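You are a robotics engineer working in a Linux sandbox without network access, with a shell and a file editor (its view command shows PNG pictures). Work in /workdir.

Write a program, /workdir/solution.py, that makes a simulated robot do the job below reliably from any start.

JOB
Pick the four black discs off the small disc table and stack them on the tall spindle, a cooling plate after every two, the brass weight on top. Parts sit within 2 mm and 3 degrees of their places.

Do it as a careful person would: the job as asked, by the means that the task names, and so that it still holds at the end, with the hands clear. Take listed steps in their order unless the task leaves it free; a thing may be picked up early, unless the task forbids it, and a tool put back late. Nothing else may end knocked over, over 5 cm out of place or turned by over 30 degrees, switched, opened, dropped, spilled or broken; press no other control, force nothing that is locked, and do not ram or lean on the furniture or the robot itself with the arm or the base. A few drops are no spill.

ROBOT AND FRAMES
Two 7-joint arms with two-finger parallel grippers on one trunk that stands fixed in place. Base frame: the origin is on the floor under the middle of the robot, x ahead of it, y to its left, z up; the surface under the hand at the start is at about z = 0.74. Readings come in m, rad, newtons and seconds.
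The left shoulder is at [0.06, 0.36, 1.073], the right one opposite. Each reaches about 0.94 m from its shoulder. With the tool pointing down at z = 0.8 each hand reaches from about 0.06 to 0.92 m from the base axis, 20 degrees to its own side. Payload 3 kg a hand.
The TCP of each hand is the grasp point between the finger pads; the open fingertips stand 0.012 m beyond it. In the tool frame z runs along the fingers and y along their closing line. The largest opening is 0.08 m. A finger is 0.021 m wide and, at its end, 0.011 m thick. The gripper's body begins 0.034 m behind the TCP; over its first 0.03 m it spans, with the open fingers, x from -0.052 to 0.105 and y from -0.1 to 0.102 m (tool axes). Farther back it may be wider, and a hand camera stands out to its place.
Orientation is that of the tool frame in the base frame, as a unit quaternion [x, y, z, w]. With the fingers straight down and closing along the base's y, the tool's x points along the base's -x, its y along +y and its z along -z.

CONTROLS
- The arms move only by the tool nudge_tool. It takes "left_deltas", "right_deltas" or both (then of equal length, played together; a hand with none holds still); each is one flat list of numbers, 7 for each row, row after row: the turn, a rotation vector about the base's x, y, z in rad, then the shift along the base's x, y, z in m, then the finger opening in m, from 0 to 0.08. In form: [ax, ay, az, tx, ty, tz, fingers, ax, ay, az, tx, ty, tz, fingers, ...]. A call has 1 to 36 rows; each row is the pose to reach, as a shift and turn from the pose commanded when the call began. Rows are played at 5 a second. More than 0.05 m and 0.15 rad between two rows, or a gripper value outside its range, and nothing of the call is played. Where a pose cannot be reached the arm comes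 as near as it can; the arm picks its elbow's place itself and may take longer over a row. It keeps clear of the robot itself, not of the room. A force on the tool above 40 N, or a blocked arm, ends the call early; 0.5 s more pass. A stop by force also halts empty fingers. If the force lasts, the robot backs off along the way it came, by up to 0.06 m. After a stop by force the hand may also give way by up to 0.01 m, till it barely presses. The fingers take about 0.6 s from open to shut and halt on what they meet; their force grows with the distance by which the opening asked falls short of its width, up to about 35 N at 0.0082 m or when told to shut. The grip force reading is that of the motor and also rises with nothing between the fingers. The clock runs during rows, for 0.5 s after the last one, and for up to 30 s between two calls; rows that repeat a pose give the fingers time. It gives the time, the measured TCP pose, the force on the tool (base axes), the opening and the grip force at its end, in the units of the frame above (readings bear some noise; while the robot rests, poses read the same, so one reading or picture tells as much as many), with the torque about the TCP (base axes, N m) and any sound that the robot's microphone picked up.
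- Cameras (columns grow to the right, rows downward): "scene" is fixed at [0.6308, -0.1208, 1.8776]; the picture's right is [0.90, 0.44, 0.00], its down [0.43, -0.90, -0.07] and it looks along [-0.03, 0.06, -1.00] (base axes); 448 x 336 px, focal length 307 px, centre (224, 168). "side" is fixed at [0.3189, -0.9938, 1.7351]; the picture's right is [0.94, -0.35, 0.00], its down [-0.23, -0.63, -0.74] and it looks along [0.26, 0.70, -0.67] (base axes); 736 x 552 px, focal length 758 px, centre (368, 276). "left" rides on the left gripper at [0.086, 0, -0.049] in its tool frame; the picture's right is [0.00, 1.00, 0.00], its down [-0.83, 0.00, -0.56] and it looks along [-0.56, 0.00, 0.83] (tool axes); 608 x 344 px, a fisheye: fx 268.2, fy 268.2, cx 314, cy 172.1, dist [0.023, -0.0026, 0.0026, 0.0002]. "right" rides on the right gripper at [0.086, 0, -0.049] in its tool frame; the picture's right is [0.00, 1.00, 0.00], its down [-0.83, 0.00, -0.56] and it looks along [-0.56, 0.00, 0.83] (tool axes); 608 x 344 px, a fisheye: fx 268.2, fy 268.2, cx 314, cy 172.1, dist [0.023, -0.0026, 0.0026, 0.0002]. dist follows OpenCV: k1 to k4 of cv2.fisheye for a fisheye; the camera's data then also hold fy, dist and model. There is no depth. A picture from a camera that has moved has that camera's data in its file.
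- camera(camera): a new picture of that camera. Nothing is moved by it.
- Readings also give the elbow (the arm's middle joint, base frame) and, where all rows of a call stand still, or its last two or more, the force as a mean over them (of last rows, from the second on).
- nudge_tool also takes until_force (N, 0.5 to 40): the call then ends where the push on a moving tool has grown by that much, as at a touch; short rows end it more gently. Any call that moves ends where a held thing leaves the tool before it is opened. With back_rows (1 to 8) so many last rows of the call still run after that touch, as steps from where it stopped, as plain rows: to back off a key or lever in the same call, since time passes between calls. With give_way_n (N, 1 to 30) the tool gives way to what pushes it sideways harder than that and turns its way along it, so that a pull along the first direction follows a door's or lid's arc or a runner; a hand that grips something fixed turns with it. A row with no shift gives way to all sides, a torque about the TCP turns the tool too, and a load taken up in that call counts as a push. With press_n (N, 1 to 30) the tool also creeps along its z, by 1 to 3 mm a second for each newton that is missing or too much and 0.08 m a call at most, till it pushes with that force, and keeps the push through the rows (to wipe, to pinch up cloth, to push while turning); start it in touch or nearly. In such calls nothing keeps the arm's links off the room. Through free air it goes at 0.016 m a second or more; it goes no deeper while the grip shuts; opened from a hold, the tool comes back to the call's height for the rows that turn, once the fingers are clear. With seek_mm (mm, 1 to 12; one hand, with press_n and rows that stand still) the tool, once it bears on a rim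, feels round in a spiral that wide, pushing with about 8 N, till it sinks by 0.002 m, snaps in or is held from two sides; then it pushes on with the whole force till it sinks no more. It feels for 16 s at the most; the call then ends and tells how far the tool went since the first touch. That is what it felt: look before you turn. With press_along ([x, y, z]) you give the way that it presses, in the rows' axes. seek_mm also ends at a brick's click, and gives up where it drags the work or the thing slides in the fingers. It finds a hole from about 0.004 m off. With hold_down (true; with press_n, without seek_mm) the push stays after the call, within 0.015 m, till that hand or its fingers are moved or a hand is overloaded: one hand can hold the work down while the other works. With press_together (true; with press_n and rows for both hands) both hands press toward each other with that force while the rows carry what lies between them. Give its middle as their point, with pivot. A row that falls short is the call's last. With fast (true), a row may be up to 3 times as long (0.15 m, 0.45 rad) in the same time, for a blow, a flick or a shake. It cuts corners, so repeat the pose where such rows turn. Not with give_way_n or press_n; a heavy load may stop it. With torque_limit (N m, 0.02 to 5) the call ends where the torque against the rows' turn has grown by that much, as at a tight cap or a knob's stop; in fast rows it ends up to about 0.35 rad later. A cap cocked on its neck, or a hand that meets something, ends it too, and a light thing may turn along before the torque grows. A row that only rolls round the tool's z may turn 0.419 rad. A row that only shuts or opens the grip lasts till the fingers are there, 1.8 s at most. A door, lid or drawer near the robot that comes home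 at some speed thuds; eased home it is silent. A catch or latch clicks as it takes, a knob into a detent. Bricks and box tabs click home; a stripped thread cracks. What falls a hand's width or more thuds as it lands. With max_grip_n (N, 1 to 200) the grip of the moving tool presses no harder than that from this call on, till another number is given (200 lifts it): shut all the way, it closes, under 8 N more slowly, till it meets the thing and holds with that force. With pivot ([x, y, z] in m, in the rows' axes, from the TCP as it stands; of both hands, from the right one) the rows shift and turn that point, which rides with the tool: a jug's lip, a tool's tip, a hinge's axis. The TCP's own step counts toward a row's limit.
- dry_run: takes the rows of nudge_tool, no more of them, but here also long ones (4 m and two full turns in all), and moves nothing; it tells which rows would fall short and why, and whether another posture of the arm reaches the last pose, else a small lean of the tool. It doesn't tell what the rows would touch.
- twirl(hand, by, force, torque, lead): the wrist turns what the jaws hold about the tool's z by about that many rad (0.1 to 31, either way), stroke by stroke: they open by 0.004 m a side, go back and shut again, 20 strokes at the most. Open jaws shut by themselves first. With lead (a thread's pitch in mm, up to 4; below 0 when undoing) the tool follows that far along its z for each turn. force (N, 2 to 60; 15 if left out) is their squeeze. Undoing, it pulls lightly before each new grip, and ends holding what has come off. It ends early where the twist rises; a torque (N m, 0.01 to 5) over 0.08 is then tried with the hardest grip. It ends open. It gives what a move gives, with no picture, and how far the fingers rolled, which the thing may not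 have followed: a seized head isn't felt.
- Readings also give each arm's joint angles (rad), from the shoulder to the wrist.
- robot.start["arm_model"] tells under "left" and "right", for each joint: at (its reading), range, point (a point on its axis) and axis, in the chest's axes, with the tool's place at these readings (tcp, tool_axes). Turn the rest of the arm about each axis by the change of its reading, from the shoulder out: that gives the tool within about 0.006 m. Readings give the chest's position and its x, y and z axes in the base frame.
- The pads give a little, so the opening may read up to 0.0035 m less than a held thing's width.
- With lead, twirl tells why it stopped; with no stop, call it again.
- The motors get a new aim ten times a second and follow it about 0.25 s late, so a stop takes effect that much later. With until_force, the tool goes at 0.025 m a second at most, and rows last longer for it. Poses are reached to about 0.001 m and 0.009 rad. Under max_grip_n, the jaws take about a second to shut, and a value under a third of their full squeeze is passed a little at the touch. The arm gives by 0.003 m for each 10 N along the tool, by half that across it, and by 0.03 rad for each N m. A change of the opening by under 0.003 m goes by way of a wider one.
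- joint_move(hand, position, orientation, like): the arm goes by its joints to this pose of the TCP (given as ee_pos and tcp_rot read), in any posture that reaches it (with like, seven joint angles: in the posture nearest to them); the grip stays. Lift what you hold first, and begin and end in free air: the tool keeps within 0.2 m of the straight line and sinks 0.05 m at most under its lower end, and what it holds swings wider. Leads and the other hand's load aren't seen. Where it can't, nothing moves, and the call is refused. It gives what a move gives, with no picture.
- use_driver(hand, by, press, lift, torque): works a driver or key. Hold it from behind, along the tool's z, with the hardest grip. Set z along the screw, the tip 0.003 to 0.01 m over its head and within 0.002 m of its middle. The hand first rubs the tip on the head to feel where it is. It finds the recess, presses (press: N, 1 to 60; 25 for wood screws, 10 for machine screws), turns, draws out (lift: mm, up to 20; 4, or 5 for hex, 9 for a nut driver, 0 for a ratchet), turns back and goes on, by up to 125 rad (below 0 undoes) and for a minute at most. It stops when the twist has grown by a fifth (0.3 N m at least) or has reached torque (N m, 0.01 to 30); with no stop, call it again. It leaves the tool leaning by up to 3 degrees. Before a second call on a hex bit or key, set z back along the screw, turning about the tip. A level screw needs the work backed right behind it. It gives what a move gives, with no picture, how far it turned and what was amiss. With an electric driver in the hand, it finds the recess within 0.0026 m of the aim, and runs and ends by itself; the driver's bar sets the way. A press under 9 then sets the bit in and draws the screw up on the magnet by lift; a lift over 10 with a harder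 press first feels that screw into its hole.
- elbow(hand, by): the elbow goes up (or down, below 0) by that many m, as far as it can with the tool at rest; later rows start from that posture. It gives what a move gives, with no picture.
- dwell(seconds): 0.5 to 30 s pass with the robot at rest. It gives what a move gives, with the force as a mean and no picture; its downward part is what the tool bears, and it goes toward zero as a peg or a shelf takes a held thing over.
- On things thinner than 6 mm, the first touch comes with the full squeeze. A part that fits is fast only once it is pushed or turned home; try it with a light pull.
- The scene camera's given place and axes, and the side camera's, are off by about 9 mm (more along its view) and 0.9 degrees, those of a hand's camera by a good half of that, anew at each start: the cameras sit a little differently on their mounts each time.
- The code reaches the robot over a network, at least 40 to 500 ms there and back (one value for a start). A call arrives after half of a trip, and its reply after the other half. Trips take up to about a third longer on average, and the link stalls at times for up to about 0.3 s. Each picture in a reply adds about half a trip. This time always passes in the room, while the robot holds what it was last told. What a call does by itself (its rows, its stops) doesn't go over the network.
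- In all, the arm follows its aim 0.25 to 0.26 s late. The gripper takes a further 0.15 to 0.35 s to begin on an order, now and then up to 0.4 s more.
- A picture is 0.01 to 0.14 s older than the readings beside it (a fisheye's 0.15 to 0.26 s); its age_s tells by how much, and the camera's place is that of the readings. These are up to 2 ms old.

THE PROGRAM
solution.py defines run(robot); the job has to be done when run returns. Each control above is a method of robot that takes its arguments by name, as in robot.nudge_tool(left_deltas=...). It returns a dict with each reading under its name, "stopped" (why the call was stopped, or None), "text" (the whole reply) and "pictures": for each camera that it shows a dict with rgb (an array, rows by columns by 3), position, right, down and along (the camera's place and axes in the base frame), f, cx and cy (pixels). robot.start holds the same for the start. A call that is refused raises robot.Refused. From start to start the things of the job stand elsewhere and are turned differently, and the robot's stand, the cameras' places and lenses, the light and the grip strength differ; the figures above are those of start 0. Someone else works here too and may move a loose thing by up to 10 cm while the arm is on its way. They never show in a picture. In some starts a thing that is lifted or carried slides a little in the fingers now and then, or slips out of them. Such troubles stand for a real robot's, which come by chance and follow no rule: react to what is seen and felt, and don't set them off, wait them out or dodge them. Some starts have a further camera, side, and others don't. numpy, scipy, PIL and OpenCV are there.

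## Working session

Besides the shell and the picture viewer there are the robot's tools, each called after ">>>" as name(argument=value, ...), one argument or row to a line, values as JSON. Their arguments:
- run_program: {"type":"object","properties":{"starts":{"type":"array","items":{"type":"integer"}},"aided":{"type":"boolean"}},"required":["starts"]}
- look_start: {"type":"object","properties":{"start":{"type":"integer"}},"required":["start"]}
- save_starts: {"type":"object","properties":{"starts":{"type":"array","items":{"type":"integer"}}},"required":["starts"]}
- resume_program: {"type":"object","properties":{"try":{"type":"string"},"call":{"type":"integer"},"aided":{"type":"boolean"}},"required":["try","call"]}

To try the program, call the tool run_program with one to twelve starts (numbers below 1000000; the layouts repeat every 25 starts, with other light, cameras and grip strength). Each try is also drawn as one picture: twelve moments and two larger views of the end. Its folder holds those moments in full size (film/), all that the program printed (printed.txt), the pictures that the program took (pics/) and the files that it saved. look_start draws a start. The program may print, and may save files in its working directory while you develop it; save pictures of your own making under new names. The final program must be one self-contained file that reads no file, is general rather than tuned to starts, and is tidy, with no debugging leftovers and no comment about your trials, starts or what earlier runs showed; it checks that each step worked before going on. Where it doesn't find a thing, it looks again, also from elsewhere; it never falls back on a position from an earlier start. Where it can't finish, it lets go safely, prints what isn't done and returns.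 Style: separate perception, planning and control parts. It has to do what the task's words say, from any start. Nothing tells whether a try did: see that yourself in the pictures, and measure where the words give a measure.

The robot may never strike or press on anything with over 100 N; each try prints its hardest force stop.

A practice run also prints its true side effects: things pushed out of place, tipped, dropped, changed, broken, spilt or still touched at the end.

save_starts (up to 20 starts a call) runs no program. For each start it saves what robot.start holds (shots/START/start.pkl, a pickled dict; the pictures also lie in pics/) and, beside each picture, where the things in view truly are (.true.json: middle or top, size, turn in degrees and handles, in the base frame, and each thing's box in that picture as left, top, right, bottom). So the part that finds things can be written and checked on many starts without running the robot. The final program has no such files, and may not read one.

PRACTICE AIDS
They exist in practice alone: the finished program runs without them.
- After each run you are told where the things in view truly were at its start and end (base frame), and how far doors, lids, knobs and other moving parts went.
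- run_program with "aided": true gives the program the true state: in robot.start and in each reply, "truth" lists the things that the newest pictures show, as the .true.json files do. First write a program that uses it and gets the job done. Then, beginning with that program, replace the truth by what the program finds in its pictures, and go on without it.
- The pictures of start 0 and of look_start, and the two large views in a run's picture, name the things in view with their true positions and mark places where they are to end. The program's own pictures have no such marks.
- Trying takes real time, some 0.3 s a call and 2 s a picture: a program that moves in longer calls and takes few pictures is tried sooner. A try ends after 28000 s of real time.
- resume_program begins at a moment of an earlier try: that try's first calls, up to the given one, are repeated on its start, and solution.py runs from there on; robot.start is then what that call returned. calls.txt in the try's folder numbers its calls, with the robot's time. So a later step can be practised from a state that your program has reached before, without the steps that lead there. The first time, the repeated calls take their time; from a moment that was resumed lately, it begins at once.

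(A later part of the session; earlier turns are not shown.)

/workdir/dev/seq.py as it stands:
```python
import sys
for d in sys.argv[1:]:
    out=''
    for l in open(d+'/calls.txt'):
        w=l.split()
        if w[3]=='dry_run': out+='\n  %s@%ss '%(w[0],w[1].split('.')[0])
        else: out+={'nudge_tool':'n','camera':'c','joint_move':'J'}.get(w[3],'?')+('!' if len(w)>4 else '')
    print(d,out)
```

```bash
cd /workdir && cat solution.py | head -700
```

```text
"""Stack four discs, two cooling plates and the brass weight on the tall spindle.

The flat parts are wider than the gripper opens, so each is pinched at its rim,
threaded onto the spindle nearly level, and then guided down the shaft with its
rim held loosely between the fingers. The weight is taken by its collar from above.
What slips out of the hand is found anew and picked up where it lies.

Perception fits the things' round edges to the hand cameras' pictures, planning picks
grips and paths that keep clear of the fixtures, and control carries them out and
checks each step.
"""
import copy
import itertools
import math
from collections import namedtuple
from dataclasses import dataclass, field, replace

import cv2
import numpy as np
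from scipy.ndimage import gaussian_filter
from scipy.spatial.transform import Rotation

# Sizes in metres; heights are above the bench top.
Kind = namedtuple("Kind", "name radius thickness")
DISC = Kind("black disc", 0.0875, 0.0017)
PLATE = Kind("cooling plate", 0.089, 0.003)
ORDER = (DISC, DISC, PLATE, DISC, DISC, PLATE)
HOLE_RADIUS = 0.0185
SHOULDER_RADIUS, SHOULDER_HEIGHT, PEG_RADIUS, PEG_HEIGHT = 0.034, 0.072, 0.014, 0.080
TABLE_RADIUS, TABLE_UNDERSIDE, TABLE_HEIGHT, HUB_RADIUS, HUB_HEIGHT = 0.19, 0.012, 0.026, 0.023, 0.031
BASE_RADIUS, BASE_HEIGHT, PLATFORM_RADIUS, PLATFORM_HEIGHT = 0.072, 0.008, 0.052, 0.034
SHAFT_RADIUS, TIP_HEIGHT = 0.0177, 0.109
FLANGE_RADIUS, FLANGE_HEIGHT, COLLAR_RADIUS, COLLAR_HEIGHT = 0.04, 0.006, 0.027, 0.034
FINGERTIP, FINGER_WIDTH, PALM, MAX_OPENING = 0.012, 0.021, 0.034, 0.08
HOLE_SPAN = math.sqrt(HOLE_RADIUS ** 2 - FINGER_WIDTH ** 2 / 4)
WEIGHT_GRIP_HEIGHT = 0.028
BENCH = 0.74
HANDS = ("left", "right")
SIDE, OTHER = {"left": 1, "right": -1}, {"left": "right", "right": "left"}
CAMERA_IN_TOOL, CAMERA_LEAN = np.array([0.086, 0.0, -0.049]), 34
UP, LEVEL = np.array([0.0, 0.0, 1.0]), np.eye(3)
RING = np.array([(math.cos(angle), math.sin(angle), 0) for angle in np.radians(np.arange(0, 360, 5))])


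class Failure(Exception):
    """The job cannot go on."""


@dataclass(eq=False)
class Part:
    """A disc or a plate; foot is the middle of its underside."""
    kind: Kind
    foot: np.ndarray
    normal: np.ndarray = field(default_factory=UP.copy)
    peg: np.ndarray = None

    @property
    def axes(self):
        return frame(unit(np.cross((0, 1, 0), self.normal)), self.normal)

    @property
    def rim(self):
        return self.foot + self.kind.radius * RING @ self.axes.T

    @property
    def on_peg(self):
        return np.linalg.norm(self.foot - point(self.peg, BENCH + SHOULDER_HEIGHT)) < 0.008 and self.normal[2] > 0.998


@dataclass
class World:
    """What is known of the bench and the things on it."""
    spindle: np.ndarray
    table: np.ndarray
    pegs: list
    waiting: list
    weight: np.ndarray = None
    stacked: list = field(default_factory=list)

    @property
    def stack_top(self):
        return BENCH + PLATFORM_HEIGHT + sum(kind.thickness for kind in self.stacked)


def point(xy, z):
    return np.array([xy[0], xy[1], z])


def unit(vector):
    return vector / np.linalg.norm(vector, axis=-1, keepdims=True)


def direction(degrees):
    return np.array([math.cos(math.radians(degrees)), math.sin(math.radians(degrees)), 0.0])


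def frame(ahead, upward):
    return np.column_stack([ahead, np.cross(upward, ahead), upward])


def rotation_between(before, after):
    return Rotation.from_matrix(after @ before.T).as_rotvec()


def rotation_by(vector):
    return cv2.Rodrigues(np.asarray(vector, float))[0]


# ----------------------------------------------------------------------------
# Perception
# ----------------------------------------------------------------------------

# Standard deviations of a shift (m) and a turn (rad), axis by axis.
READING_SLACK = np.repeat([0.001, 0.004], 3)
MOUNT_SLACK = np.repeat([0.004, 0.01], 3)
FIXED = np.zeros(6)
SLIDING = np.array([0.02, 0.02, 0, 0, 0, 0])
PINCHED = np.array([0.02, 0.02, 0.001, 0.015, 0.015, 0])
GRIPPED = np.array([0.02, 0.002, 0.02, 0.01, 0.03, 0])
RESTING = np.array([0.02, 0.02, 0.002, 0.01, 0.01, 0])
LOOSE = np.array([0.02, 0.02, 0.02, 0.2, 0.2, 0])
SEATED = np.array([0.002, 0.002, 0.002, 0.01, 0.01, 0])
ASKEW = np.array([0.002, 0.002, 0.01, 0.1, 0.1, 0])
EDGE_CONTRAST, RIM_BLUR = 5.0, 0.0008
# How far from an outline edges are sought, in pixels, round by round.
COARSE, FINE = (12, 10, 8, 6, 4, 3, 2, 2), (5, 4, 3, 2, 2)
SEARCH_AREA = (0.2, -0.8), (1.1, 0.8)

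# The circular edges of each thing, as (radius, bottom, top) above its foot.
SPINDLE_RIMS = ((0.071, 0, 0.006), (0.0517, 0.029, 0.034))
WEIGHT_RIMS = ((0.0397, 0, 0.003), (0.0268, 0.032, 0.032), (0.0188, 0.033, 0.033))


@dataclass(eq=False)
class Body:
    """A round thing to be matched with pictures, and how far off its pose may be."""
    rims: tuple
    foot: np.ndarray
    slack: np.ndarray
    axes: np.ndarray = field(default_factory=LEVEL.copy)

    def outline(self, eye):
        """Points of the rims as they stand out from there, and the outward direction at each."""
        outward, axis = RING @ self.axes.T, self.axes[:, 2]
        points = []
        for radius, bottom, top in self.rims:
            ring = self.foot + radius * outward
            near = ((eye - ring) * outward).sum(axis=1) > 0
            points.append(ring + np.outer(np.where(near, bottom, top), axis))
        return np.vstack(points), np.tile(outward, (len(self.rims), 1))

    def correct(self, change):
        self.foot, self.axes = self.foot + self.axes @ change[:3], self.axes @ rotation_by(change[3:])


def flat_body(kind, foot, slack, axes=LEVEL):
    return Body(((kind.radius - RIM_BLUR, 0, kind.thickness),), foot, slack, axes)


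class View:
    """A hand camera's picture, with the lens and the pose that it was taken with."""

    def __init__(self, camera, picture, mount):
        self.camera = camera
        self.image = cv2.GaussianBlur(picture["rgb"].astype(np.float32), (0, 0), 0.7)
        self.focal = np.array([picture["f"], picture["fy"]])
        self.centre = np.array([picture["cx"], picture["cy"]])
        self.distortion = np.r_[picture["dist"][::-1], 1]
        self.position = np.array(picture["position"])
        self.axes = np.column_stack([picture["right"], picture["down"], picture["along"]])
        self.correct(mount)

    def correct(self, change):
        self.position, self.axes = self.position + self.axes @ change[:3], self.axes @ rotation_by(change[3:])

    def project(self, points):
        local = (points - self.position) @ self.axes
        off_axis = np.maximum(np.linalg.norm(local[..., :2], axis=-1, keepdims=True), 1e-9)
        angle = np.arctan2(off_axis, local[..., 2:])
        bent = angle * np.polyval(self.distortion, np.minimum(angle, 1.5) ** 2)
        return self.centre + self.focal * local[..., :2] / off_axis * bent

    def shows(self, pixels):
        """Which pixels lie inside both the picture and the lens's circle."""
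        inside = ((pixels > 3) & (pixels < np.array(self.image.shape[1::-1]) - 4)).all(axis=-1)
        return inside & (np.linalg.norm((pixels - self.centre) / self.focal, axis=-1) < 1.08)

    def colours(self, pixels):
        """The colours at an array of pixels, rows by columns by 2."""
        return cv2.remap(self.image, pixels.astype(np.float32), None, cv2.INTER_CUBIC,
                         borderMode=cv2.BORDER_REPLICATE)

    def match(self, body, reach):
        """Look for an edge within so many pixels of each point of a body's outline.

        Gives the points, how their pixels move across the edge as they shift,
        the distance to the edge, and how much to trust it.
        """
        points, outward = body.outline(self.position)
        pixels = self.project(points)
        slopes = (self.project(points[:, None] + 1e-4 * np.eye(3)) - pixels[:, None]) / 1e-4
        along = np.einsum("ni,nij->nj", np.cross(body.axes[:, 2], outward), slopes)
        across = along[:, ::-1] * (1, -1) / np.linalg.norm(along, axis=1, keepdims=True)
        steps = np.arange(-reach - 0.75, reach + 0.8, 0.25)
        colours = self.colours(pixels[:, None] + steps[:, None] * across[:, None])
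        contrast = np.linalg.norm(colours[:, 4:] - colours[:, :-4], axis=2)
        peak = (contrast[:, 1:-1] >= contrast[:, 2:]) & (contrast[:, 1:-1] > contrast[:, :-2])
        contrast, steps = contrast[:, 1:-1] * peak, steps[3:-3]
        best = (np.sqrt(contrast) * np.exp(-(steps / reach) ** 2)).argmax(axis=1)
        strength = contrast[np.arange(len(best)), best] ** 2
        trust = strength / (strength + EDGE_CONTRAST ** 2) * self.shows(pixels)
        return points, np.einsum("nij,nj->ni", slopes, across), steps[best], trust

    def support(self, body):
        """The share of a body's outline that an edge in the picture follows."""
        _, slope, miss, trust = self.match(body, 3)
        tolerance = np.maximum(1, 0.0008 * np.linalg.norm(slope, axis=1))
        return np.mean((np.abs(miss) <= tolerance) & (trust > 0.6))


def adjust(views, bodies, reaches, mount_slack=FIXED):
    """Move the bodies and the views until the outlines lie on the pictures' edges.

    Gives the correction that all views of a camera share.
    """
    slack = np.concatenate([body.slack for body in bodies] + [READING_SLACK] * len(views)
                           + [mount_slack] * len(HANDS))
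    blocks = np.arange(len(slack)).reshape(-1, 6)
    of_body, of_view = dict(zip(bodies, blocks)), dict(zip(views, blocks[len(bodies):]))
    of_camera = dict(zip(HANDS, blocks[-len(HANDS):]))
    total = np.zeros(len(slack))
    for reach in reaches:
        normal, pull = np.eye(len(slack)), -total
        for view, body in itertools.product(views, bodies):
            points, slope, miss, trust = view.match(body, reach)
            by_body = np.hstack([slope @ body.axes, np.cross(points - body.foot, slope) @ body.axes])
            by_view = -np.hstack([slope @ view.axes, np.cross(points - view.position, slope) @ view.axes])
            columns = np.r_[of_body[body], of_view[view], of_camera[view.camera]]
            jacobian = np.hstack([by_body, by_view, by_view]) * slack[columns]
            weight = trust / (1 + (3 * miss / reach) ** 2) ** 2 / (0.4 * reach) ** 2
            normal[np.ix_(columns, columns)] += jacobian.T @ (weight[:, None] * jacobian)
            pull[columns] += jacobian.T @ (weight * miss)
        step = np.linalg.solve(normal, pull)
        total += step
        for body in bodies:
            body.correct((step * slack)[of_body[body]])
        for view in views:
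            view.correct((step * slack)[of_view[view]] + (step * slack)[of_camera[view.camera]])
    return {camera: (total * slack)[columns] for camera, columns in of_camera.items()}


class Map:
    """Scores for the places of the bench, gathered from several views."""
    CELL = 0.0025

    def __init__(self, views, low, high):
        self.views = views
        ticks = [np.arange(a, b, self.CELL) for a, b in zip(low, high)]
        self.places = np.stack(np.meshgrid(*ticks, indexing="ij"), axis=-1)

    def _from_above(self, view, height):
        pixels = view.project(np.dstack([self.places, np.full(self.places.shape[:2], BENCH + height)]))
        return view.colours(pixels), view.shows(pixels).astype(np.float32)

    def _offsets(self, radius):
        cells = math.ceil(radius / self.CELL) + 4
        x, y = np.mgrid[-cells:cells + 1, -cells:cells + 1] * self.CELL
        return np.hypot(x, y), np.arctan2(y, x)

    def rings(self, radius, height):
        """How well the edges round each place run along a level circle."""
        distance, angle = self._offsets(radius)
        band = np.exp(-0.5 * ((distance - radius) / 0.003) ** 2)
        band /= band.sum()
        cosines, sines, seen = np.zeros((3, *self.places.shape[:2]), np.float32)
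        for view in self.views:
            image, shown = self._from_above(view, height)
            by_x, by_y = np.gradient(image, axis=(0, 1))
            scale = shown / ((by_x ** 2 + by_y ** 2).sum(axis=2) + EDGE_CONTRAST ** 2)
            cosines += (by_x ** 2 - by_y ** 2).sum(axis=2) * scale
            sines += 2 * (by_x * by_y).sum(axis=2) * scale
            seen += shown
        score = cv2.filter2D(cosines, -1, band * np.cos(2 * angle)) + cv2.filter2D(sines, -1, band * np.sin(2 * angle))
        return score / np.maximum(cv2.filter2D(seen, -1, band), 0.6 * len(self.views))

    def brass(self, height):
        """How much yellower the weight's outline is than its surroundings, if it stood at each place."""
        distance, _ = self._offsets(0.06)
        inside, around = distance < COLLAR_RADIUS + 0.005, (distance > 0.05) & (distance < 0.06)
        yellow = np.zeros(self.places.shape[:2], np.float32)
        for view in self.views:
            image, shown = self._from_above(view, height + COLLAR_HEIGHT / 2)
            yellow += shown * yellowness(image)
        return cv2.filter2D(yellow, -1, inside / inside.sum() - around / around.sum()) / len(self.views)

    def away_from(self, xy, distance):
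        return np.linalg.norm(self.places - xy, axis=2) > distance

    def peaks(self, score, count, apart):
        """The best places with their scores, no two nearer to each other than given."""
        found = []
        for _ in range(count):
            best = np.unravel_index(score.argmax(), score.shape)
            found.append((self.places[best], score[best]))
            score = np.where(self.away_from(self.places[best], apart), score, -1)
        return found


class Space:
    """The edges that several views show, gathered in the cells of the space over the bench."""
    CELL = 0.005

    def __init__(self, views, low, high):
        x, y, z = (np.arange(a, b, self.CELL) for a, b in zip(point(low, BENCH), point(high, BENCH + 0.18)))
        self.places = np.stack(np.meshgrid(x, y, z, indexing="ij"), axis=-1).transpose(2, 0, 1, 3)
        tensors, clutter, seen = 0, 0, 0
        for view in views:
            pixels, rays = view.project(self.places), np.float32(unit(self.places - view.position))
            shown = np.float32(view.shows(pixels))
            colours = gaussian_filter(np.array([view.colours(layer) for layer in pixels]), (0.6, 0.6, 0.6, 0))
            across = np.stack(np.gradient(colours, axis=(1, 2, 0)), axis=-1)
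            along = np.cross(across, rays[..., None, :])
            energy = (across ** 2).sum(axis=(3, 4))
            scale = shown / (energy + EDGE_CONTRAST ** 2)
            tensors += (along.swapaxes(3, 4) @ along - across.swapaxes(3, 4) @ across) * scale[..., None, None]
            clutter, seen = clutter + energy * scale, seen + shown
        seen = np.maximum(seen, 0.6 * len(views))
        self.tensors, self.clutter = tensors.reshape(*seen.shape, 9) / seen[..., None], clutter / seen

    def discs(self, radius, axes, layer):
        """How well a tilted disc with a plain face would explain the edges round each place of a layer."""
        score = 0
< truncated lines 333-403 >
...BENCH, TABLE_HEIGHT):
        score = bench.brass(height) + bench.rings(COLLAR_RADIUS, height + COLLAR_HEIGHT) / 2
        guesses = [guess for xy, _ in bench.peaks(score, 2, FLANGE_RADIUS)
                   for guess in spread(Body(WEIGHT_RIMS, point(xy, BENCH + height), RESTING), 0.004,
                                       (-0.012, 0.012), (-0.012, 0.012), (0, 0))]
        weight = best_fit(views, guesses, 0.7)
        if weight:
            return point(weight.foot, BENCH + height)
    return None


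def refind_weight(view, foot):
    """The weight's foot in a close view, if it still stands about there; else None."""
    guesses = spread(Body(WEIGHT_RIMS, foot, RESTING), 0.002, (-0.006, 0.006), (-0.006, 0.006), (0, 0))
    weight = best_fit([view], guesses, 0.5)
    return point(weight.foot, foot[2]) if weight else None


def find_held_weight(view, pose):
    """The foot of the weight between the fingers of the hand that took the picture; None if it is not there."""
    nominal = Body(WEIGHT_RIMS, pose.position - WEIGHT_GRIP_HEIGHT * UP, GRIPPED,
                   frame(unit(np.cross(UP, pose.axes[:, 1])), UP))
    weight = best_fit([view], spread(nominal, 0.002, (-0.014, 0.014), (-0.002, 0.002), (-0.016, 0.004)), 0.5)
    return weight.foot if weight else None


def find_held_part(view, kind, pose):
    """The middle of a flat part whose rim is pinched by a hand in view; None if it is not there.

    A part that has slid out to the fingertips may droop.
    """
    in_line, guesses = frame(pose.axes[:, 2], pose.axes[:, 1] * np.sign(pose.axes[2, 1])), []
    for droop, deepest in ((0, 0.036), (2.5, 0.003), (5, 0), (8, 0), (11, 0)):
        axes = in_line @ rotation_by((0, math.radians(droop), 0))
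        nominal = flat_body(kind, pose.position + kind.radius * axes[:, 0], PINCHED, axes)
        guesses += spread(nominal, 0.003, (-deepest, FINGERTIP), (-0.036, 0.036), (-0.001, -0.001))
    part = best_fit([view], guesses, 0.55)
    return part.foot + kind.thickness / 2 * part.axes[:, 2] if part else None


def find_waiting_part(views, part):
    """A part as it lies on its peg; None if it is not there."""
    nominal = flat_body(part.kind, point(part.peg, BENCH + SHOULDER_HEIGHT), SLIDING)
    found = best_fit(views, spread(nominal, 0.003, (-0.009, 0.009), (-0.009, 0.009), (0, 0)), 0.7)
    return replace(part, foot=found.foot, normal=UP) if found else None


def resting_attitudes(kind):
    """Yield the axes of a flat part that lies or leans on something, and the height of its middle."""
    for floor, steepest in ((0, 56), (TABLE_HEIGHT, 42), (PLATFORM_HEIGHT + 0.008, 28), (SHOULDER_HEIGHT, 14)):
        for tilt in range(0, steepest + 1, 7):
            for azimuth in np.linspace(0, 360, max(tilt, 1), endpoint=False):
                axes = rotation_by(math.radians(tilt) * direction(azimuth))
                yield axes, floor + kind.radius * math.sin(math.radians(tilt))


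def find_fallen_part(views, world, part, near):
    """A part as it lies or leans near a place; None if it is not seen."""
    space = Space(views, near - 0.28, near + 0.28)
    others = [other.foot for other in world.waiting if other is not part] + [point(world.spindle, world.stack_top)]
    free = np.min([np.linalg.norm((space.places - foot)[..., :2], axis=-1) for foot in others], axis=0) > 0.06
    peaks = []
    for axes, height in resting_attitudes(part.kind):
        layer = round(height / space.CELL)
        score = np.where(free[layer], space.discs(part.kind.radius, axes, layer), -np.inf)
        foot = space.places[layer].reshape(-1, 3)[score.argmax()]
        peaks.append((score.max(), flat_body(part.kind, foot, LOOSE, axes)))
    guesses = [body for _, body in sorted(peaks, key=lambda peak: -peak[0])[:12]]
    for body in guesses:
        adjust([copy.copy(view) for view in views], [body], COARSE[2:5])
    found = best_fit(views, guesses, 0.65)
    return replace(part, foot=found.foot, normal=found.axes[:, 2]) if found else None


def find_threaded_part(views, world, part):
    """A part as it lies on the stack or hangs askew on the shaft; None if it is not seen there."""
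    guesses = [flat_body(part.kind, point(world.spindle, world.stack_top), SEATED)]
    for tilt in range(10, 46, 6):
        for azimuth, z in itertools.product(np.linspace(0, 360, tilt, endpoint=False),
                                            np.arange(BENCH + TIP_HEIGHT - 0.01, world.stack_top + 0.015, -0.006)):
            axes = rotation_by(math.radians(tilt) * direction(azimuth))
            guesses.append(flat_body(part.kind, point(world.spindle, z), ASKEW, axes))
    found = best_fit(views, guesses, 0.7)
    return replace(part, foot=found.foot, normal=found.axes[:, 2]) if found else None


# ----------------------------------------------------------------------------
# Planning
# ----------------------------------------------------------------------------

Pose = namedtuple("Pose", "position axes opening")
CARRY_HEIGHT, SWING_HEIGHT = BENCH + 0.21, BENCH + 0.29
PALM_OVER_TIP = BENCH + TIP_HEIGHT - PALM + 0.002
THREAD_PITCH = 12
# How steeply the fingers meet a rim, and how far behind the TCP it then lies.
Bite = namedtuple("Bite", "pitch depth")
BITES = (Bite(38, 0.02), Bite(45, 0.018), Bite(52, 0.016), Bite(52, 0.008))
# How far a hand may point away from its arm's own direction while it is level, and while it is pitched down.
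LEVEL_TURNS, STEEP_TURNS = range(14, 100, 6), range(-46, 140, 6)
MIN_CLEARANCE = 0.004
MIN_JOINT_MARGIN = 0.12
SURVEY_MIDDLES = np.array([(0.68, 0), (0.6, 0.08), (0.72, -0.08)])


def interpolate(a, b, count):
    """The poses that lead from a to b in equal steps, b included."""
    turn = rotation_between(a.axes, b.axes)
    return [Pose(a.position + f * (b.position - a.position), rotation_by(f * turn) @ a.axes,
                 a.opening + f * (b.opening - a.opening)) for f in np.arange(1, count + 1) / count]


def subdivide(poses, step, turn):
    """The path through the poses, without the first, in steps no longer than those given."""
    path = []
    for a, b in zip(poses, poses[1:]):
        count = max(np.linalg.norm(b.position - a.position) / step,
                    np.linalg.norm(rotation_between(a.axes, b.axes)) / turn, 1)
        path += interpolate(a, b, math.ceil(count - 1e-6))
    return path


def is_near(a, b, distance, angle):
    return (np.linalg.norm(a.position - b.position) < distance
            and np.linalg.norm(rotation_between(a.axes, b.axes)) < angle)


def still_ahead(start, poses, reached):
    """Those of the poses that a hand on its way through them has not yet passed."""
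    corners = [pose.position for pose in (start, *poses)]
    detours = [math.dist(a, reached.position) + math.dist(reached.position, b) - math.dist(a, b)
               for a, b in zip(corners, corners[1:])]
    return poses[int(np.argmin(detours)):]


def shifted(pose, by):
    return pose._replace(position=pose.position + by)


def at_height(pose, z):
    return pose._replace(position=point(pose.position, z))


def upright_axes(heading, pitch=90):
    """Tool axes with the fingers closing horizontally, pitched down from the heading."""
    z = direction(heading) * math.cos(math.radians(pitch)) - UP * math.sin(math.radians(pitch))
    y = direction(heading + 90)
    return np.column_stack([np.cross(y, z), y, z])


def viewpoint(target, heading, elevation, distance):
    """The pose from which a hand's camera looks along a heading and down at a target."""
    axes = upright_axes(heading, elevation + CAMERA_LEAN)
    sight = upright_axes(heading, elevation)[:, 2]
    return Pose(target - distance * sight - axes @ CAMERA_IN_TOOL, axes, MAX_OPENING)


def post(hand, xy, swerve=0):
    """Where a hand watches a place on the bench from its own side, out of the other's way."""
    return viewpoint(point(xy, BENCH + 0.05), (swerve - 80) * SIDE[hand], 45, 0.55)


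def survey_poses(hand, middle):
    """Views of the bench from well-spread directions, which also reveal how the camera is mounted."""
    side = SIDE[hand]
    return [viewpoint(point(middle + (ahead, side * across), BENCH + 0.05), side * heading, elevation, distance)
            for ahead, across, heading, elevation, distance in (
                (0, 0.2, 0, 70, 0.44), (0, 0.26, 40, 60, 0.38), (0, 0.12, -45, 60, 0.38), (0, 0.05, -95, 60, 0.44))]


def inspection_poses(hand, xy):
    """Views of one place of the bench from four sides."""
    return [viewpoint(point(xy, BENCH + 0.03), SIDE[hand] * heading, elevation, 0.38)
            for heading, elevation in ((40, 55), (0, 72), (-40, 55), (-85, 55))]


class Kinematics:
    """One arm's joints, from the robot's own description of them."""

    def __init__(self, start, hand):
        model = start["arm_model"][hand]
        origin, chest = np.array(start["chest position"]), np.array(start["chest axes"]).T
        self.reference = np.array(model["at"])
        self.low, self.high = np.array(model["range"]).T
        self.points = origin + np.array(model["point"]) @ chest.T
        self.axes = np.array(model["axis"]) @ chest.T
        self.axes /= np.linalg.norm(self.axes, axis=1)[:, None]
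        self.tcp = origin + chest @ model["tcp"]
        self.tool = Rotation.from_matrix(chest @ np.array(model["tool_axes"]).T).as_matrix()

    def forward(self, joints):
        """TCP, tool axes, and a point and the direction of each joint's axis."""
        turn, shift = np.eye(3), np.zeros(3)
        points, axes = np.empty((7, 3)), np.empty((7, 3))
        for i, angle in enumerate(joints - self.reference):
            points[i], axes[i] = turn @ self.points[i] + shift, turn @ self.axes[i]
            turn = turn @ rotation_by(angle * self.axes[i])
            shift = points[i] - turn @ self.points[i]
        return turn @ self.tcp + shift, turn @ self.tool, points, axes

    def margin(self, joints):
        return min((joints - self.low).min(), (self.high - joints).min())

    def solve(self, pose, joints, settle=25):
        """Joint angles for a pose, found from those given and away from the limits; or None."""
        joints = np.array(joints, float)
        for step in range(settle + 15):
            position, axes, points, joint_axes = self.forward(joints)
            turn = cv2.Rodrigues(pose.axes @ axes.T)[0].ravel()
            error = np.r_[pose.position - position, 0.3 * turn]
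            if step >= settle and np.abs(error).max() < 2e-4:
                return joints
            jacobian = np.vstack([np.cross(joint_axes, position - points).T, 0.3 * joint_axes.T])
            change = jacobian.T @ np.linalg.solve(jacobian @ jacobian.T + 1e-4 * np.eye(6), error)
            if step < settle:
                push = (joints - self.low + 0.1) ** -3.0 - (self.high - joints + 0.1) ** -3.0
                push[2] -= 4 * joints[2]
                free = np.linalg.svd(jacobian)[2][-1]
                change += free * np.clip(0.03 * free @ push, -0.1, 0.1)
            joints = np.clip(joints + change / max(1, np.abs(change).max() / 0.4), self.low, self.high)
        return None

    def postures(self, pose):
        """Elbow-up solutions with the wrist bent either way, the freest first."""
        found = []
        offset = pose.position - self.points[0]
        swing = math.atan2(offset[1], offset[0]) * np.sign(self.axes[0, 2])
        middle = (self.low[6] + self.high[6]) / 2
        for bend, roll in itertools.product((-1.5, 1.5), (-1.5, 1.5)):
            joints = self.solve(pose, [swing, 0.5, 0, 2.0, bend, 1.0, middle + roll])
            if joints is None or self.forward(joints)[2][3, 2] < self.points[0, 2] + 0.05:
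                continue
            if all(np.abs(joints - other).max() > 0.7 for other in found):
                found.append(joints)
        return sorted(found, key=self.margin, reverse=True)

    def upright_posture(self, pose):
        """The plain solution for a hand that points down; or None."""
        offset = pose.position - self.points[0]
        swing = math.atan2(offset[1], offset[0]) * np.sign(self.axes[0, 2])
        return self.solve(pose, [swing, 0.2, 0, 2.0, 0, 1.0, (self.low[6] + self.high[6]) / 2])

    def follow(self, poses, joints):
        """Joint angles along a path that begins near those given; None if it breaks off."""
        track = []
        for pose in poses:
            joints = self.solve(pose, joints, settle=3)
            if joints is None or self.margin(joints) < MIN_JOINT_MARGIN:
                return None
            track.append(joints)
        return track

    def wrist_spheres(self, joints):
        """Centres and radii of spheres that enclose the wrist and the forearm."""
        _, axes, points, joint_axes = self.forward(joints)
        elbow, wrist = points[3], points[4]
        back = wrist + np.outer([-0.05, 0.05], joint_axes[5])
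        last = points[6] + axes[:, 2] * ((wrist - points[6]) @ axes[:, 2])
        centres = np.vstack([back, last + np.outer([-0.03, 0.02, 0.07], axes[:, 2]),
                             wrist + np.outer([0.25, 0.5], elbow - wrist)])
        return centres, np.array([0.062, 0.062, 0.055, 0.055, 0.055, 0.1, 0.08])


def box_points(low, high, spacing):
    """Points on the surface of a box."""
    ticks = [np.linspace(a, b, math.ceil((b - a) / spacing) + 1) for a, b in zip(low, high)]
    grid = np.array(list(itertools.product(*ticks)))
    return grid[(np.isclose(grid, low) | np.isclose(grid, high)).any(axis=1)]


HAND_POINTS = np.vstack([
    box_points((-0.032, -0.102, -0.1), (0.032, 0.102, -0.034), 0.022),
    box_points((-0.044, -0.066, -0.085), (-0.044, 0.066, -0.034), 0.022),
    box_points((-0.052, -0.022, -0.085), (-0.052, 0.022, -0.034), 0.022),
    box_points((-0.035, -0.106, -0.165), (0.035, 0.106, -0.1), 0.04),
    box_points((0.066, -0.022, -0.08), (0.108, 0.022, -0.028), 0.026),
    box_points((0.03, -0.01, -0.11), (0.075, 0.01, -0.06), 0.026)])
FINGER_POINTS = np.array([(x, y, z) for x in (-0.0105, 0.0105) for y, z in (
    (0, FINGERTIP), (0.011, FINGERTIP), (0.013, -0.006), (0.02, -0.02), (0.026, -0.034))])


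def obstacles(world, without=None, bench=0):
    """The bench, up to the height given, and the things on it as upright cylinders.

    Gives rows of x, y, radius, bottom and top.
    """
    rows = [(*world.table, 2, -0.5, bench),
            (*world.table, TABLE_RADIUS, TABLE_UNDERSIDE, TABLE_HEIGHT),
            (*world.table, HUB_RADIUS, 0, HUB_HEIGHT),
            (*world.spindle, BASE_RADIUS, 0, BASE_HEIGHT),
            (*world.spindle, PLATFORM_RADIUS, 0, PLATFORM_HEIGHT),
            (*world.spindle, SHAFT_RADIUS, 0, TIP_HEIGHT)]
    rows += [(*(world.spindle + (0, side * 0.08)), 0.014, 0, BASE_HEIGHT) for side in (-1, 1)]
    for peg in world.pegs:
        rows += [(*peg, SHOULDER_RADIUS, SHOULDER_HEIGHT - 0.012, SHOULDER_HEIGHT),
                 (*peg, PEG_RADIUS, 0, PEG_HEIGHT)]
    for part in world.waiting:
        if part is not without:
            heights = part.rim[:, 2] - BENCH
```

>>> run_program(
  starts=[124,125,126,127,128,129,130,131,132,133,134,135],
  aided=false,
)

```text
start 124: the program ran to its end; ended at 265 s after 139 calls; force stops 0; side effects: none; picture: runs/056_start124/film.png
truly, at the start (base frame, m): black disc middle [0.529, 0.434, 0.813], turned -90.0 degrees; black disc middle [0.529, 0.227, 0.813], turned -90.0 degrees; small cooling plate middle [0.736, 0.02, 0.813], turned -90.0 degrees; black disc middle [0.736, 0.434, 0.813], turned -90.0 degrees; black disc middle [0.736, 0.227, 0.813], turned -90.0 degrees; small cooling plate middle [0.736, -0.19, 0.813], turned -90.0 degrees; brass ring weight middle [0.49, -0.151, 0.757], turned -57.0 degrees
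truly, at the end (base frame, m): black disc middle [0.528, 0.005, 0.776], turned -100.0 degrees; black disc middle [0.528, 0.005, 0.775], turned -117.0 degrees; small cooling plate middle [0.528, 0.005, 0.784], turned -117.0 degrees; black disc middle [0.528, 0.006, 0.781], turned -90.0 degrees; black disc middle [0.528, 0.005, 0.782], turned -115.0 degrees; small cooling plate middle [0.528, 0.005, 0.778], turned -97.0 degrees; brass ring weight middle [0.528, 0.006, 0.803], turned -57.0 degrees
Done: four discs, two cooling plates and the brass weight are on the spindle.

start 125: the program ran to its end; ended at 316 s after 152 calls; force stops 0; side effects: none; picture: runs/056_start125/film.png
truly, at the start (base frame, m): black disc middle [0.579, 0.283, 0.813], turned -90.0 degrees; black disc middle [0.579, 0.076, 0.813], turned -90.0 degrees; small cooling plate middle [0.786, -0.13, 0.813], turned -90.0 degrees; black disc middle [0.786, 0.283, 0.813], turned -90.0 degrees; black disc middle [0.786, 0.076, 0.813], turned -90.0 degrees; small cooling plate middle [0.786, -0.34, 0.813], turned -90.0 degrees; brass ring weight middle [0.66, -0.036, 0.757], turned -172.0 degrees
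truly, at the end (base frame, m): black disc middle [0.578, -0.145, 0.776], turned -109.0 degrees; black disc middle [0.578, -0.145, 0.775], turned -108.0 degrees; small cooling plate middle [0.578, -0.145, 0.784], turned -75.0 degrees; black disc middle [0.578, -0.145, 0.781], turned -90.0 degrees; black disc middle [0.578, -0.145, 0.782], turned -87.0 degrees; small cooling plate middle [0.578, -0.145, 0.778], turned -64.0 degrees; brass ring weight middle [0.578, -0.145, 0.803], turned -166.0 degrees
Done: four discs, two cooling plates and the brass weight are on the spindle.

start 126: the program ran to its end; ended at 266 s after 141 calls; force stops 0; side effects: none; picture: runs/056_start126/film.png
truly, at the start (base frame, m): black disc middle [0.629, 0.383, 0.813], turned -90.0 degrees; black disc middle [0.629, 0.176, 0.813], turned -90.0 degrees; small cooling plate middle [0.836, -0.03, 0.813], turned -90.0 degrees; black disc middle [0.836, 0.383, 0.813], turned -90.0 degrees; black disc middle [0.836, 0.176, 0.813], turned -90.0 degrees; small cooling plate middle [0.836, -0.24, 0.813], turned -90.0 degrees; brass ring weight middle [0.745, -0.178, 0.757], turned 58.0 degrees
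truly, at the end (base frame, m): black disc middle [0.628, -0.045, 0.776], turned -98.0 degrees; black disc middle [0.628, -0.045, 0.775], turned -108.0 degrees; small cooling plate middle [0.628, -0.045, 0.784], turned -79.0 degrees; black disc middle [0.628, -0.045, 0.781], turned -90.0 degrees; black disc middle [0.628, -0.045, 0.782], turned -114.0 degrees; small cooling plate middle [0.628, -0.045, 0.778], turned -67.0 degrees; brass ring weight middle [0.628, -0.045, 0.803], turned 56.0 degrees
Done: four discs, two cooling plates and the brass weight are on the spindle.

start 127: the program ran to its end; ended at 258 s after 139 calls; force stops 0; side effects: none; picture: runs/056_start127/film.png
truly, at the start (base frame, m): black disc middle [0.529, 0.284, 0.813], turned -90.0 degrees; black disc middle [0.529, 0.077, 0.813], turned -90.0 degrees; small cooling plate middle [0.736, -0.13, 0.813], turned -90.0 degrees; black disc middle [0.736, 0.284, 0.813], turned -90.0 degrees; black disc middle [0.736, 0.077, 0.813], turned -90.0 degrees; small cooling plate middle [0.736, -0.34, 0.813], turned -90.0 degrees; brass ring weight middle [0.462, -0.277, 0.757], turned 68.0 degrees; leaflet middle [0.959, -0.028, 0.873], turned -91.0 degrees
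truly, at the end (base frame, m): black disc middle [0.528, -0.145, 0.776], turned -112.0 degrees; black disc middle [0.528, -0.145, 0.775], turned -108.0 degrees; small cooling plate middle [0.528, -0.145, 0.784], turned -54.0 degrees; black disc middle [0.528, -0.145, 0.781], turned -87.0 degrees; black disc middle [0.528, -0.145, 0.782], turned -115.0 degrees; small cooling plate middle [0.528, -0.145, 0.778], turned -51.0 degrees; brass ring weight middle [0.528, -0.145, 0.803], turned 69.0 degrees
Done: four discs, two cooling plates and the brass weight are on the spindle.

start 128: the program ran to its end; ended at 286 s after 141 calls; force stops 0; side effects: none; picture: runs/056_start128/film.png
truly, at the start (base frame, m): black disc middle [0.629, 0.233, 0.813], turned -90.0 degrees; black disc middle [0.629, 0.026, 0.813], turned -90.0 degrees; small cooling plate middle [0.836, -0.18, 0.813], turned -90.0 degrees; black disc middle [0.836, 0.233, 0.813], turned -90.0 degrees; black disc middle [0.836, 0.026, 0.813], turned -90.0 degrees; small cooling plate middle [0.836, -0.39, 0.813], turned -90.0 degrees; brass ring weight middle [0.628, -0.374, 0.757], turned 96.0 degrees
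truly, at the end (base frame, m): black disc middle [0.628, -0.195, 0.776], turned -113.0 degrees; black disc middle [0.628, -0.195, 0.775], turned -107.0 degrees; small cooling plate middle [0.628, -0.195, 0.784], turned -96.0 degrees; black disc middle [0.628, -0.195, 0.781], turned -86.0 degrees; black disc middle [0.628, -0.195, 0.782], turned -113.0 degrees; small cooling plate middle [0.628, -0.195, 0.778], turned -86.0 degrees; brass ring weight middle [0.628, -0.195, 0.803], turned 101.0 degrees
Done: four discs, two cooling plates and the brass weight are on the spindle.

start 129: the program ran to its end; ended at 263 s after 138 calls; force stops 0; side effects: none; picture: runs/056_start129/film.png
truly, at the start (base frame, m): black disc middle [0.529, 0.383, 0.813], turned -90.0 degrees; black disc middle [0.529, 0.176, 0.813], turned -90.0 degrees; small cooling plate middle [0.736, -0.03, 0.813], turned -90.0 degrees; black disc middle [0.736, 0.383, 0.813], turned -90.0 degrees; black disc middle [0.736, 0.176, 0.813], turned -90.0 degrees; small cooling plate middle [0.736, -0.24, 0.813], turned -90.0 degrees; brass ring weight middle [0.44, -0.196, 0.757], turned 176.0 degrees
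truly, at the end (base frame, m): black disc middle [0.528, -0.045, 0.776], turned -90.0 degrees; black disc middle [0.528, -0.045, 0.775], turned -117.0 degrees; small cooling plate middle [0.528, -0.045, 0.784], turned -62.0 degrees; black disc middle [0.528, -0.045, 0.781], turned -91.0 degrees; black disc middle [0.528, -0.045, 0.782], turned -114.0 degrees; small cooling plate middle [0.528, -0.045, 0.778], turned -64.0 degrees; brass ring weight middle [0.528, -0.045, 0.803], turned 172.0 degrees
Done: four discs, two cooling plates and the brass weight are on the spindle.

start 130: the program ran to its end; ended at 270 s after 140 calls; force stops 0; side effects: none; picture: runs/056_start130/film.png
truly, at the start (base frame, m): black disc middle [0.629, 0.384, 0.813], turned -90.0 degrees; black disc middle [0.629, 0.177, 0.813], turned -90.0 degrees; small cooling plate middle [0.836, -0.03, 0.813], turned -90.0 degrees; black disc middle [0.836, 0.384, 0.813], turned -90.0 degrees; black disc middle [0.836, 0.177, 0.813], turned -90.0 degrees; small cooling plate middle [0.836, -0.24, 0.813], turned -90.0 degrees; brass ring weight middle [0.736, -0.356, 0.757], turned -134.0 degrees
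truly, at the end (base frame, m): black disc middle [0.628, -0.045, 0.776], turned -98.0 degrees; black disc middle [0.628, -0.045, 0.775], turned -106.0 degrees; small cooling plate middle [0.628, -0.045, 0.784], turned -65.0 degrees; black disc middle [0.628, -0.045, 0.781], turned -88.0 degrees; black disc middle [0.628, -0.045, 0.782], turned -113.0 degrees; small cooling plate middle [0.628, -0.045, 0.778], turned -86.0 degrees; brass ring weight middle [0.628, -0.044, 0.803], turned -134.0 degrees
Done: four discs, two cooling plates and the brass weight are on the spindle.

start 131: the program ran to its end; ended at 263 s after 139 calls; force stops 0; side effects: none; picture: runs/056_start131/film.png
truly, at the start (base frame, m): black disc middle [0.629, 0.384, 0.813], turned -90.0 degrees; black disc middle [0.629, 0.177, 0.813], turned -90.0 degrees; small cooling plate middle [0.836, -0.03, 0.813], turned -90.0 degrees; black disc middle [0.836, 0.384, 0.813], turned -90.0 degrees; black disc middle [0.836, 0.177, 0.813], turned -90.0 degrees; small cooling plate middle [0.836, -0.24, 0.813], turned -90.0 degrees; brass ring weight middle [0.616, -0.219, 0.757], turned -127.0 degrees
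truly, at the end (base frame, m): black disc middle [0.628, -0.045, 0.776], turned -98.0 degrees; black disc middle [0.628, -0.045, 0.775], turned -105.0 degrees; small cooling plate middle [0.628, -0.045, 0.784], turned -95.0 degrees; black disc middle [0.628, -0.045, 0.781], turned -88.0 degrees; black disc middle [0.628, -0.045, 0.782], turned -112.0 degrees; small cooling plate middle [0.628, -0.045, 0.778], turned -98.0 degrees; brass ring weight middle [0.629, -0.045, 0.803], turned -126.0 degrees
Done: four discs, two cooling plates and the brass weight are on the spindle.

start 132: the program ran to its end; ended at 257 s after 137 calls; force stops 0; side effects: none; picture: runs/056_start132/film.png
truly, at the start (base frame, m): black disc middle [0.529, 0.384, 0.813], turned -90.0 degrees; black disc middle [0.529, 0.177, 0.813], turned -90.0 degrees; small cooling plate middle [0.736, -0.03, 0.813], turned -90.0 degrees; black disc middle [0.736, 0.384, 0.813], turned -90.0 degrees; black disc middle [0.736, 0.177, 0.813], turned -90.0 degrees; small cooling plate middle [0.736, -0.24, 0.813], turned -90.0 degrees; brass ring weight middle [0.603, 0.047, 0.757], turned 31.0 degrees
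truly, at the end (base frame, m): black disc middle [0.528, -0.045, 0.776], turned -90.0 degrees; black disc middle [0.528, -0.045, 0.775], turned -109.0 degrees; small cooling plate middle [0.528, -0.045, 0.784], turned -64.0 degrees; black disc middle [0.528, -0.045, 0.781], turned -90.0 degrees; black disc middle [0.528, -0.045, 0.782], turned -97.0 degrees; small cooling plate middle [0.528, -0.045, 0.778], turned -65.0 degrees; brass ring weight middle [0.528, -0.045, 0.803], turned 32.0 degrees
Done: four discs, two cooling plates and the brass weight are on the spindle.

start 133: the program ran to its end; ended at 300 s after 143 calls; force stops 0; side effects: none; picture: runs/056_start133/film.png
truly, at the start (base frame, m): black disc middle [0.529, 0.284, 0.813], turned -90.0 degrees; black disc middle [0.529, 0.077, 0.813], turned -90.0 degrees; small cooling plate middle [0.736, -0.13, 0.813], turned -90.0 degrees; black disc middle [0.736, 0.284, 0.813], turned -90.0 degrees; black disc middle [0.736, 0.077, 0.813], turned -90.0 degrees; small cooling plate middle [0.736, -0.34, 0.813], turned -90.0 degrees; brass ring weight middle [0.609, -0.05, 0.757], turned 150.0 degrees
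truly, at the end (base frame, m): black disc middle [0.528, -0.145, 0.776], turned -112.0 degrees; black disc middle [0.528, -0.145, 0.775], turned -108.0 degrees; small cooling plate middle [0.528, -0.144, 0.784], turned -75.0 degrees; black disc middle [0.528, -0.145, 0.781], turned -86.0 degrees; black disc middle [0.528, -0.145, 0.782], turned -85.0 degrees; small cooling plate middle [0.528, -0.145, 0.778], turned -65.0 degrees; brass ring weight middle [0.527, -0.145, 0.803], turned 150.0 degrees
Done: four discs, two cooling plates and the brass weight are on the spindle.

start 134: the program ran to its end; ended at 263 s after 138 calls; force stops 0; side effects: none; picture: runs/056_start134/film.png
truly, at the start (base frame, m): black disc middle [0.529, 0.333, 0.813], turned -90.0 degrees; black disc middle [0.529, 0.126, 0.813], turned -90.0 degrees; small cooling plate middle [0.736, -0.08, 0.813], turned -90.0 degrees; black disc middle [0.736, 0.333, 0.813], turned -90.0 degrees; black disc middle [0.736, 0.126, 0.813], turned -90.0 degrees; small cooling plate middle [0.736, -0.29, 0.813], turned -90.0 degrees; brass ring weight middle [0.599, -0.335, 0.757], turned 172.0 degrees
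truly, at the end (base frame, m): black disc middle [0.528, -0.095, 0.776], turned -88.0 degrees; black disc middle [0.528, -0.095, 0.775], turned -110.0 degrees; small cooling plate middle [0.528, -0.095, 0.784], turned -63.0 degrees; black disc middle [0.528, -0.095, 0.781], turned -101.0 degrees; black disc middle [0.528, -0.095, 0.782], turned -113.0 degrees; small cooling plate middle [0.528, -0.095, 0.778], turned -64.0 degrees; brass ring weight middle [0.528, -0.095, 0.803], turned 171.0 degrees
Done: four discs, two cooling plates and the brass weight are on the spindle.

start 135: the program ran to its end; ended at 295 s after 143 calls; force stops 0; side effects: none; picture: runs/056_start135/film.png
truly, at the start (base frame, m): black disc middle [0.529, 0.233, 0.813], turned -90.0 degrees; black disc middle [0.529, 0.026, 0.813], turned -90.0 degrees; small cooling plate middle [0.736, -0.18, 0.813], turned -90.0 degrees; black disc middle [0.736, 0.233, 0.813], turned -90.0 degrees; black disc middle [0.736, 0.026, 0.813], turned -90.0 degrees; small cooling plate middle [0.736, -0.39, 0.813], turned -90.0 degrees; brass ring weight middle [0.568, -0.465, 0.757], turned -60.0 degrees
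truly, at the end (base frame, m): black disc middle [0.528, -0.195, 0.776], turned -116.0 degrees; black disc middle [0.528, -0.195, 0.775], turned -106.0 degrees; small cooling plate middle [0.528, -0.195, 0.784], turned -74.0 degrees; black disc middle [0.528, -0.195, 0.781], turned -86.0 degrees; black disc middle [0.528, -0.195, 0.782], turned -116.0 degrees; small cooling plate middle [0.528, -0.195, 0.778], turned -64.0 degrees; brass ring weight middle [0.528, -0.195, 0.803], turned -56.0 degrees
Done: four discs, two cooling plates and the brass weight are on the spindle.
```

```bash
cd /workdir && python3 dev/seq.py runs/056_start1*; cat runs/056_start125/printed.txt; ls runs/056_start125 runs/056_start125/pics | head -80
```

```text
runs/056_start124 JcJcJcJcJcJcJcJcJJJ
  20@31s nnnnncnncnnnnJccJ
  38@64s nnnnncnncnnnJccJ
  55@98s nnnnncnncnnnJccJ
  72@129s nnnnncnncnnnJccJ
  89@165s nnnnncnncnnnnJccJ
  107@199s nnnnncnncnnnJccJ
  124@231s ncnnnncnnnnnJcc
runs/056_start125 JcJcJcJcJcJcJcJcJJJ
  20@32s nnnnncnncnnnJccJ
  37@67s nnnnncnncnnnJccJ
  54@103s nnnnncnncnnnJccJ
  71@138s nnnnncnncnnnJccJ
  88@174s nnnnnncnncnnnnJccJ
  107@214s nnnnncnncnnnJccJ
  124@246s ncnnnnnnJccJ
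  137@278s ncnnnncnnnnnJcc
runs/056_start126 JcJcJcJcJcJcJcJcJJJ
  20@29s nnnnncnncnnnnJccJ
  38@63s nnnnncnncnnnJccJ
  55@96s nnnnncnncnnnJccJ
  72@127s nnnnncnncnnnnJccJ
  90@165s nnnnncnncnnnnJccJ
  108@200s nnnnnncnncnnnJccJ
  126@232s ncnnnncnnnnnJcc
runs/056_start127 JcJcJcJcJcJcJcJcJJJ
  20@29s nnnnncnncnnnJccJ
  37@61s nnnnncnncnnnnJccJ
  55@95s nnnnncnncnnnnJccJ
  73@129s nnnnncnncnnnJccJ
  90@164s nnnnncnncnnnJccJ
  107@194s nnnnncnncnnnJccJ
  124@224s ncnnnncnnnnnJcc
runs/056_start128 JcJcJcJcJcJcJcJcJJJ
  20@31s nnnnncnncnnnnJccJ
  38@68s nnnnncnncnnnnJccJ
  56@107s nnnnncnncnnnJccJ
  73@140s nnnnncnncnnnnnJccJ
  92@182s nnnnncnncnnnJccJ
  109@215s nnnnncnncnnnJccJ
  126@249s ncnnnncnnnnnJcc
runs/056_start129 JcJcJcJcJcJcJcJcJJJ
  20@30s nnnnncnncnnnJccJ
  37@61s nnnnncnncnnnJccJ
  54@95s nnnnncnncnnnnJccJ
  72@128s nnnnncnncnnnJccJ
  89@165s nnnnncnncnnnJccJ
  106@198s nnnnncnncnnnJccJ
  123@229s ncnnnncnnnnnJcc
runs/056_start130 JcJcJcJcJcJcJcJcJJJ
  20@30s nnnnncnncnnnJccJ
  37@63s nnnnncnncnnnnJccJ
  55@99s nnnnncnncnnnnJccJ
  73@133s nnnnnncnncnnnJccJ
  91@170s nnnnncnncnnnJccJ
  108@203s nnnnncnncnnnJccJ
  125@234s ncnnnncnnnnnJcc
runs/056_start131 JcJcJcJcJcJcJcJcJJJ
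  20@29s nnnnncnncnnnJccJ
  37@61s nnnnncnncnnnJccJ
  54@94s nnnnncnncnnnJccJ
  71@127s nnnnncnncnnnJccJ
  88@162s nnnnnncnncnnnJccJ
  106@195s nnnnnncnncnnnJccJ
  124@229s ncnnnncnnnnnJcc
runs/056_start132 JcJcJcJcJcJcJcJcJJJ
  20@29s nnnnncnncnnnJccJ
  37@61s nnnnncnncnnnJccJ
  54@95s nnnnncnncnnnJccJ
  71@126s nnnnncnncnnnJccJ
  88@161s nnnnncnncnnnJccJ
  105@193s nnnnncnncnnnJccJ
  122@223s ncnnnncnnnnnJcc
runs/056_start133 JcJcJcJcJcJcJcJcJJJ
  20@33s nnnnnncnncnnnnJccJ
  39@74s nnnnncnncnnnnJccJ
  57@114s nnnnnncnncnnnJccJ
  75@150s nnnnncnncnnnnJccJ
  93@190s nnnnncnncnnnnJccJ
  111@229s nnnnncnncnnnJccJ
  128@263s ncnnnncnnnnnJcc
runs/056_start134 JcJcJcJcJcJcJcJcJJJ
  20@29s nnnnncnncnnnnJccJ
  38@63s nnnnncnncnnnJccJ
  55@97s nnnnncnncnnnJccJ
  72@130s nnnnncnncnnnJccJ
  89@165s nnnnncnncnnnJccJ
  106@196s nnnnncnncnnnJccJ
  123@228s ncnnnncnnnnnJcc
runs/056_start135 JcJcJcJcJcJcJcJcJJJ
  20@34s nnnnncnncnnnnJccJ
  38@71s nnnnncnncnnnnJccJ
  56@110s nnnnncnncnnnnJccJ
  74@147s nnnnncnncnnnJccJ
  91@183s nnnnncnncnnnnJccJ
  109@220s nnnnnncnncnnnnJccJ
  128@256s ncnnnncnnnnnJcc
Done: four discs, two cooling plates and the brass weight are on the spindle.
runs/056_start125:
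calls.txt
film
film.png
pics
printed.txt
solution.py

runs/056_start125/pics:
000_left.json
000_left.png
000_right.json
000_right.png
000_scene.json
000_scene.png
000_side.json
000_side.png
002_left.json
002_left.png
004_left.json
004_left.png
007_left.json
007_left.png
009_left.json
009_left.png
011_right.json
011_right.png
014_right.json
014_right.png
016_right.json
016_right.png
019_right.json
019_right.png
033_right.json
033_right.png
036_right.json
036_right.png
043_left.json
043_left.png
044_right.json
044_right.png
055_right.json
055_right.png
058_right.json
058_right.png
065_left.json
065_left.png
066_right.json
066_right.png
077_left.json
077_left.png
080_left.json
080_left.png
087_left.json
087_left.png
088_right.json
088_right.png
098_right.json
098_right.png
102_right.json
102_right.png
108_left.json
108_left.png
109_right.json
109_right.png
119_right.json
119_right.png
123_right.json
123_right.png
130_left.json
130_left.png
131_right.json
131_right.png
141_left.json
141_left.png
144_left.json
144_left.png
150_left.json
150_left.png
151_right.json
```

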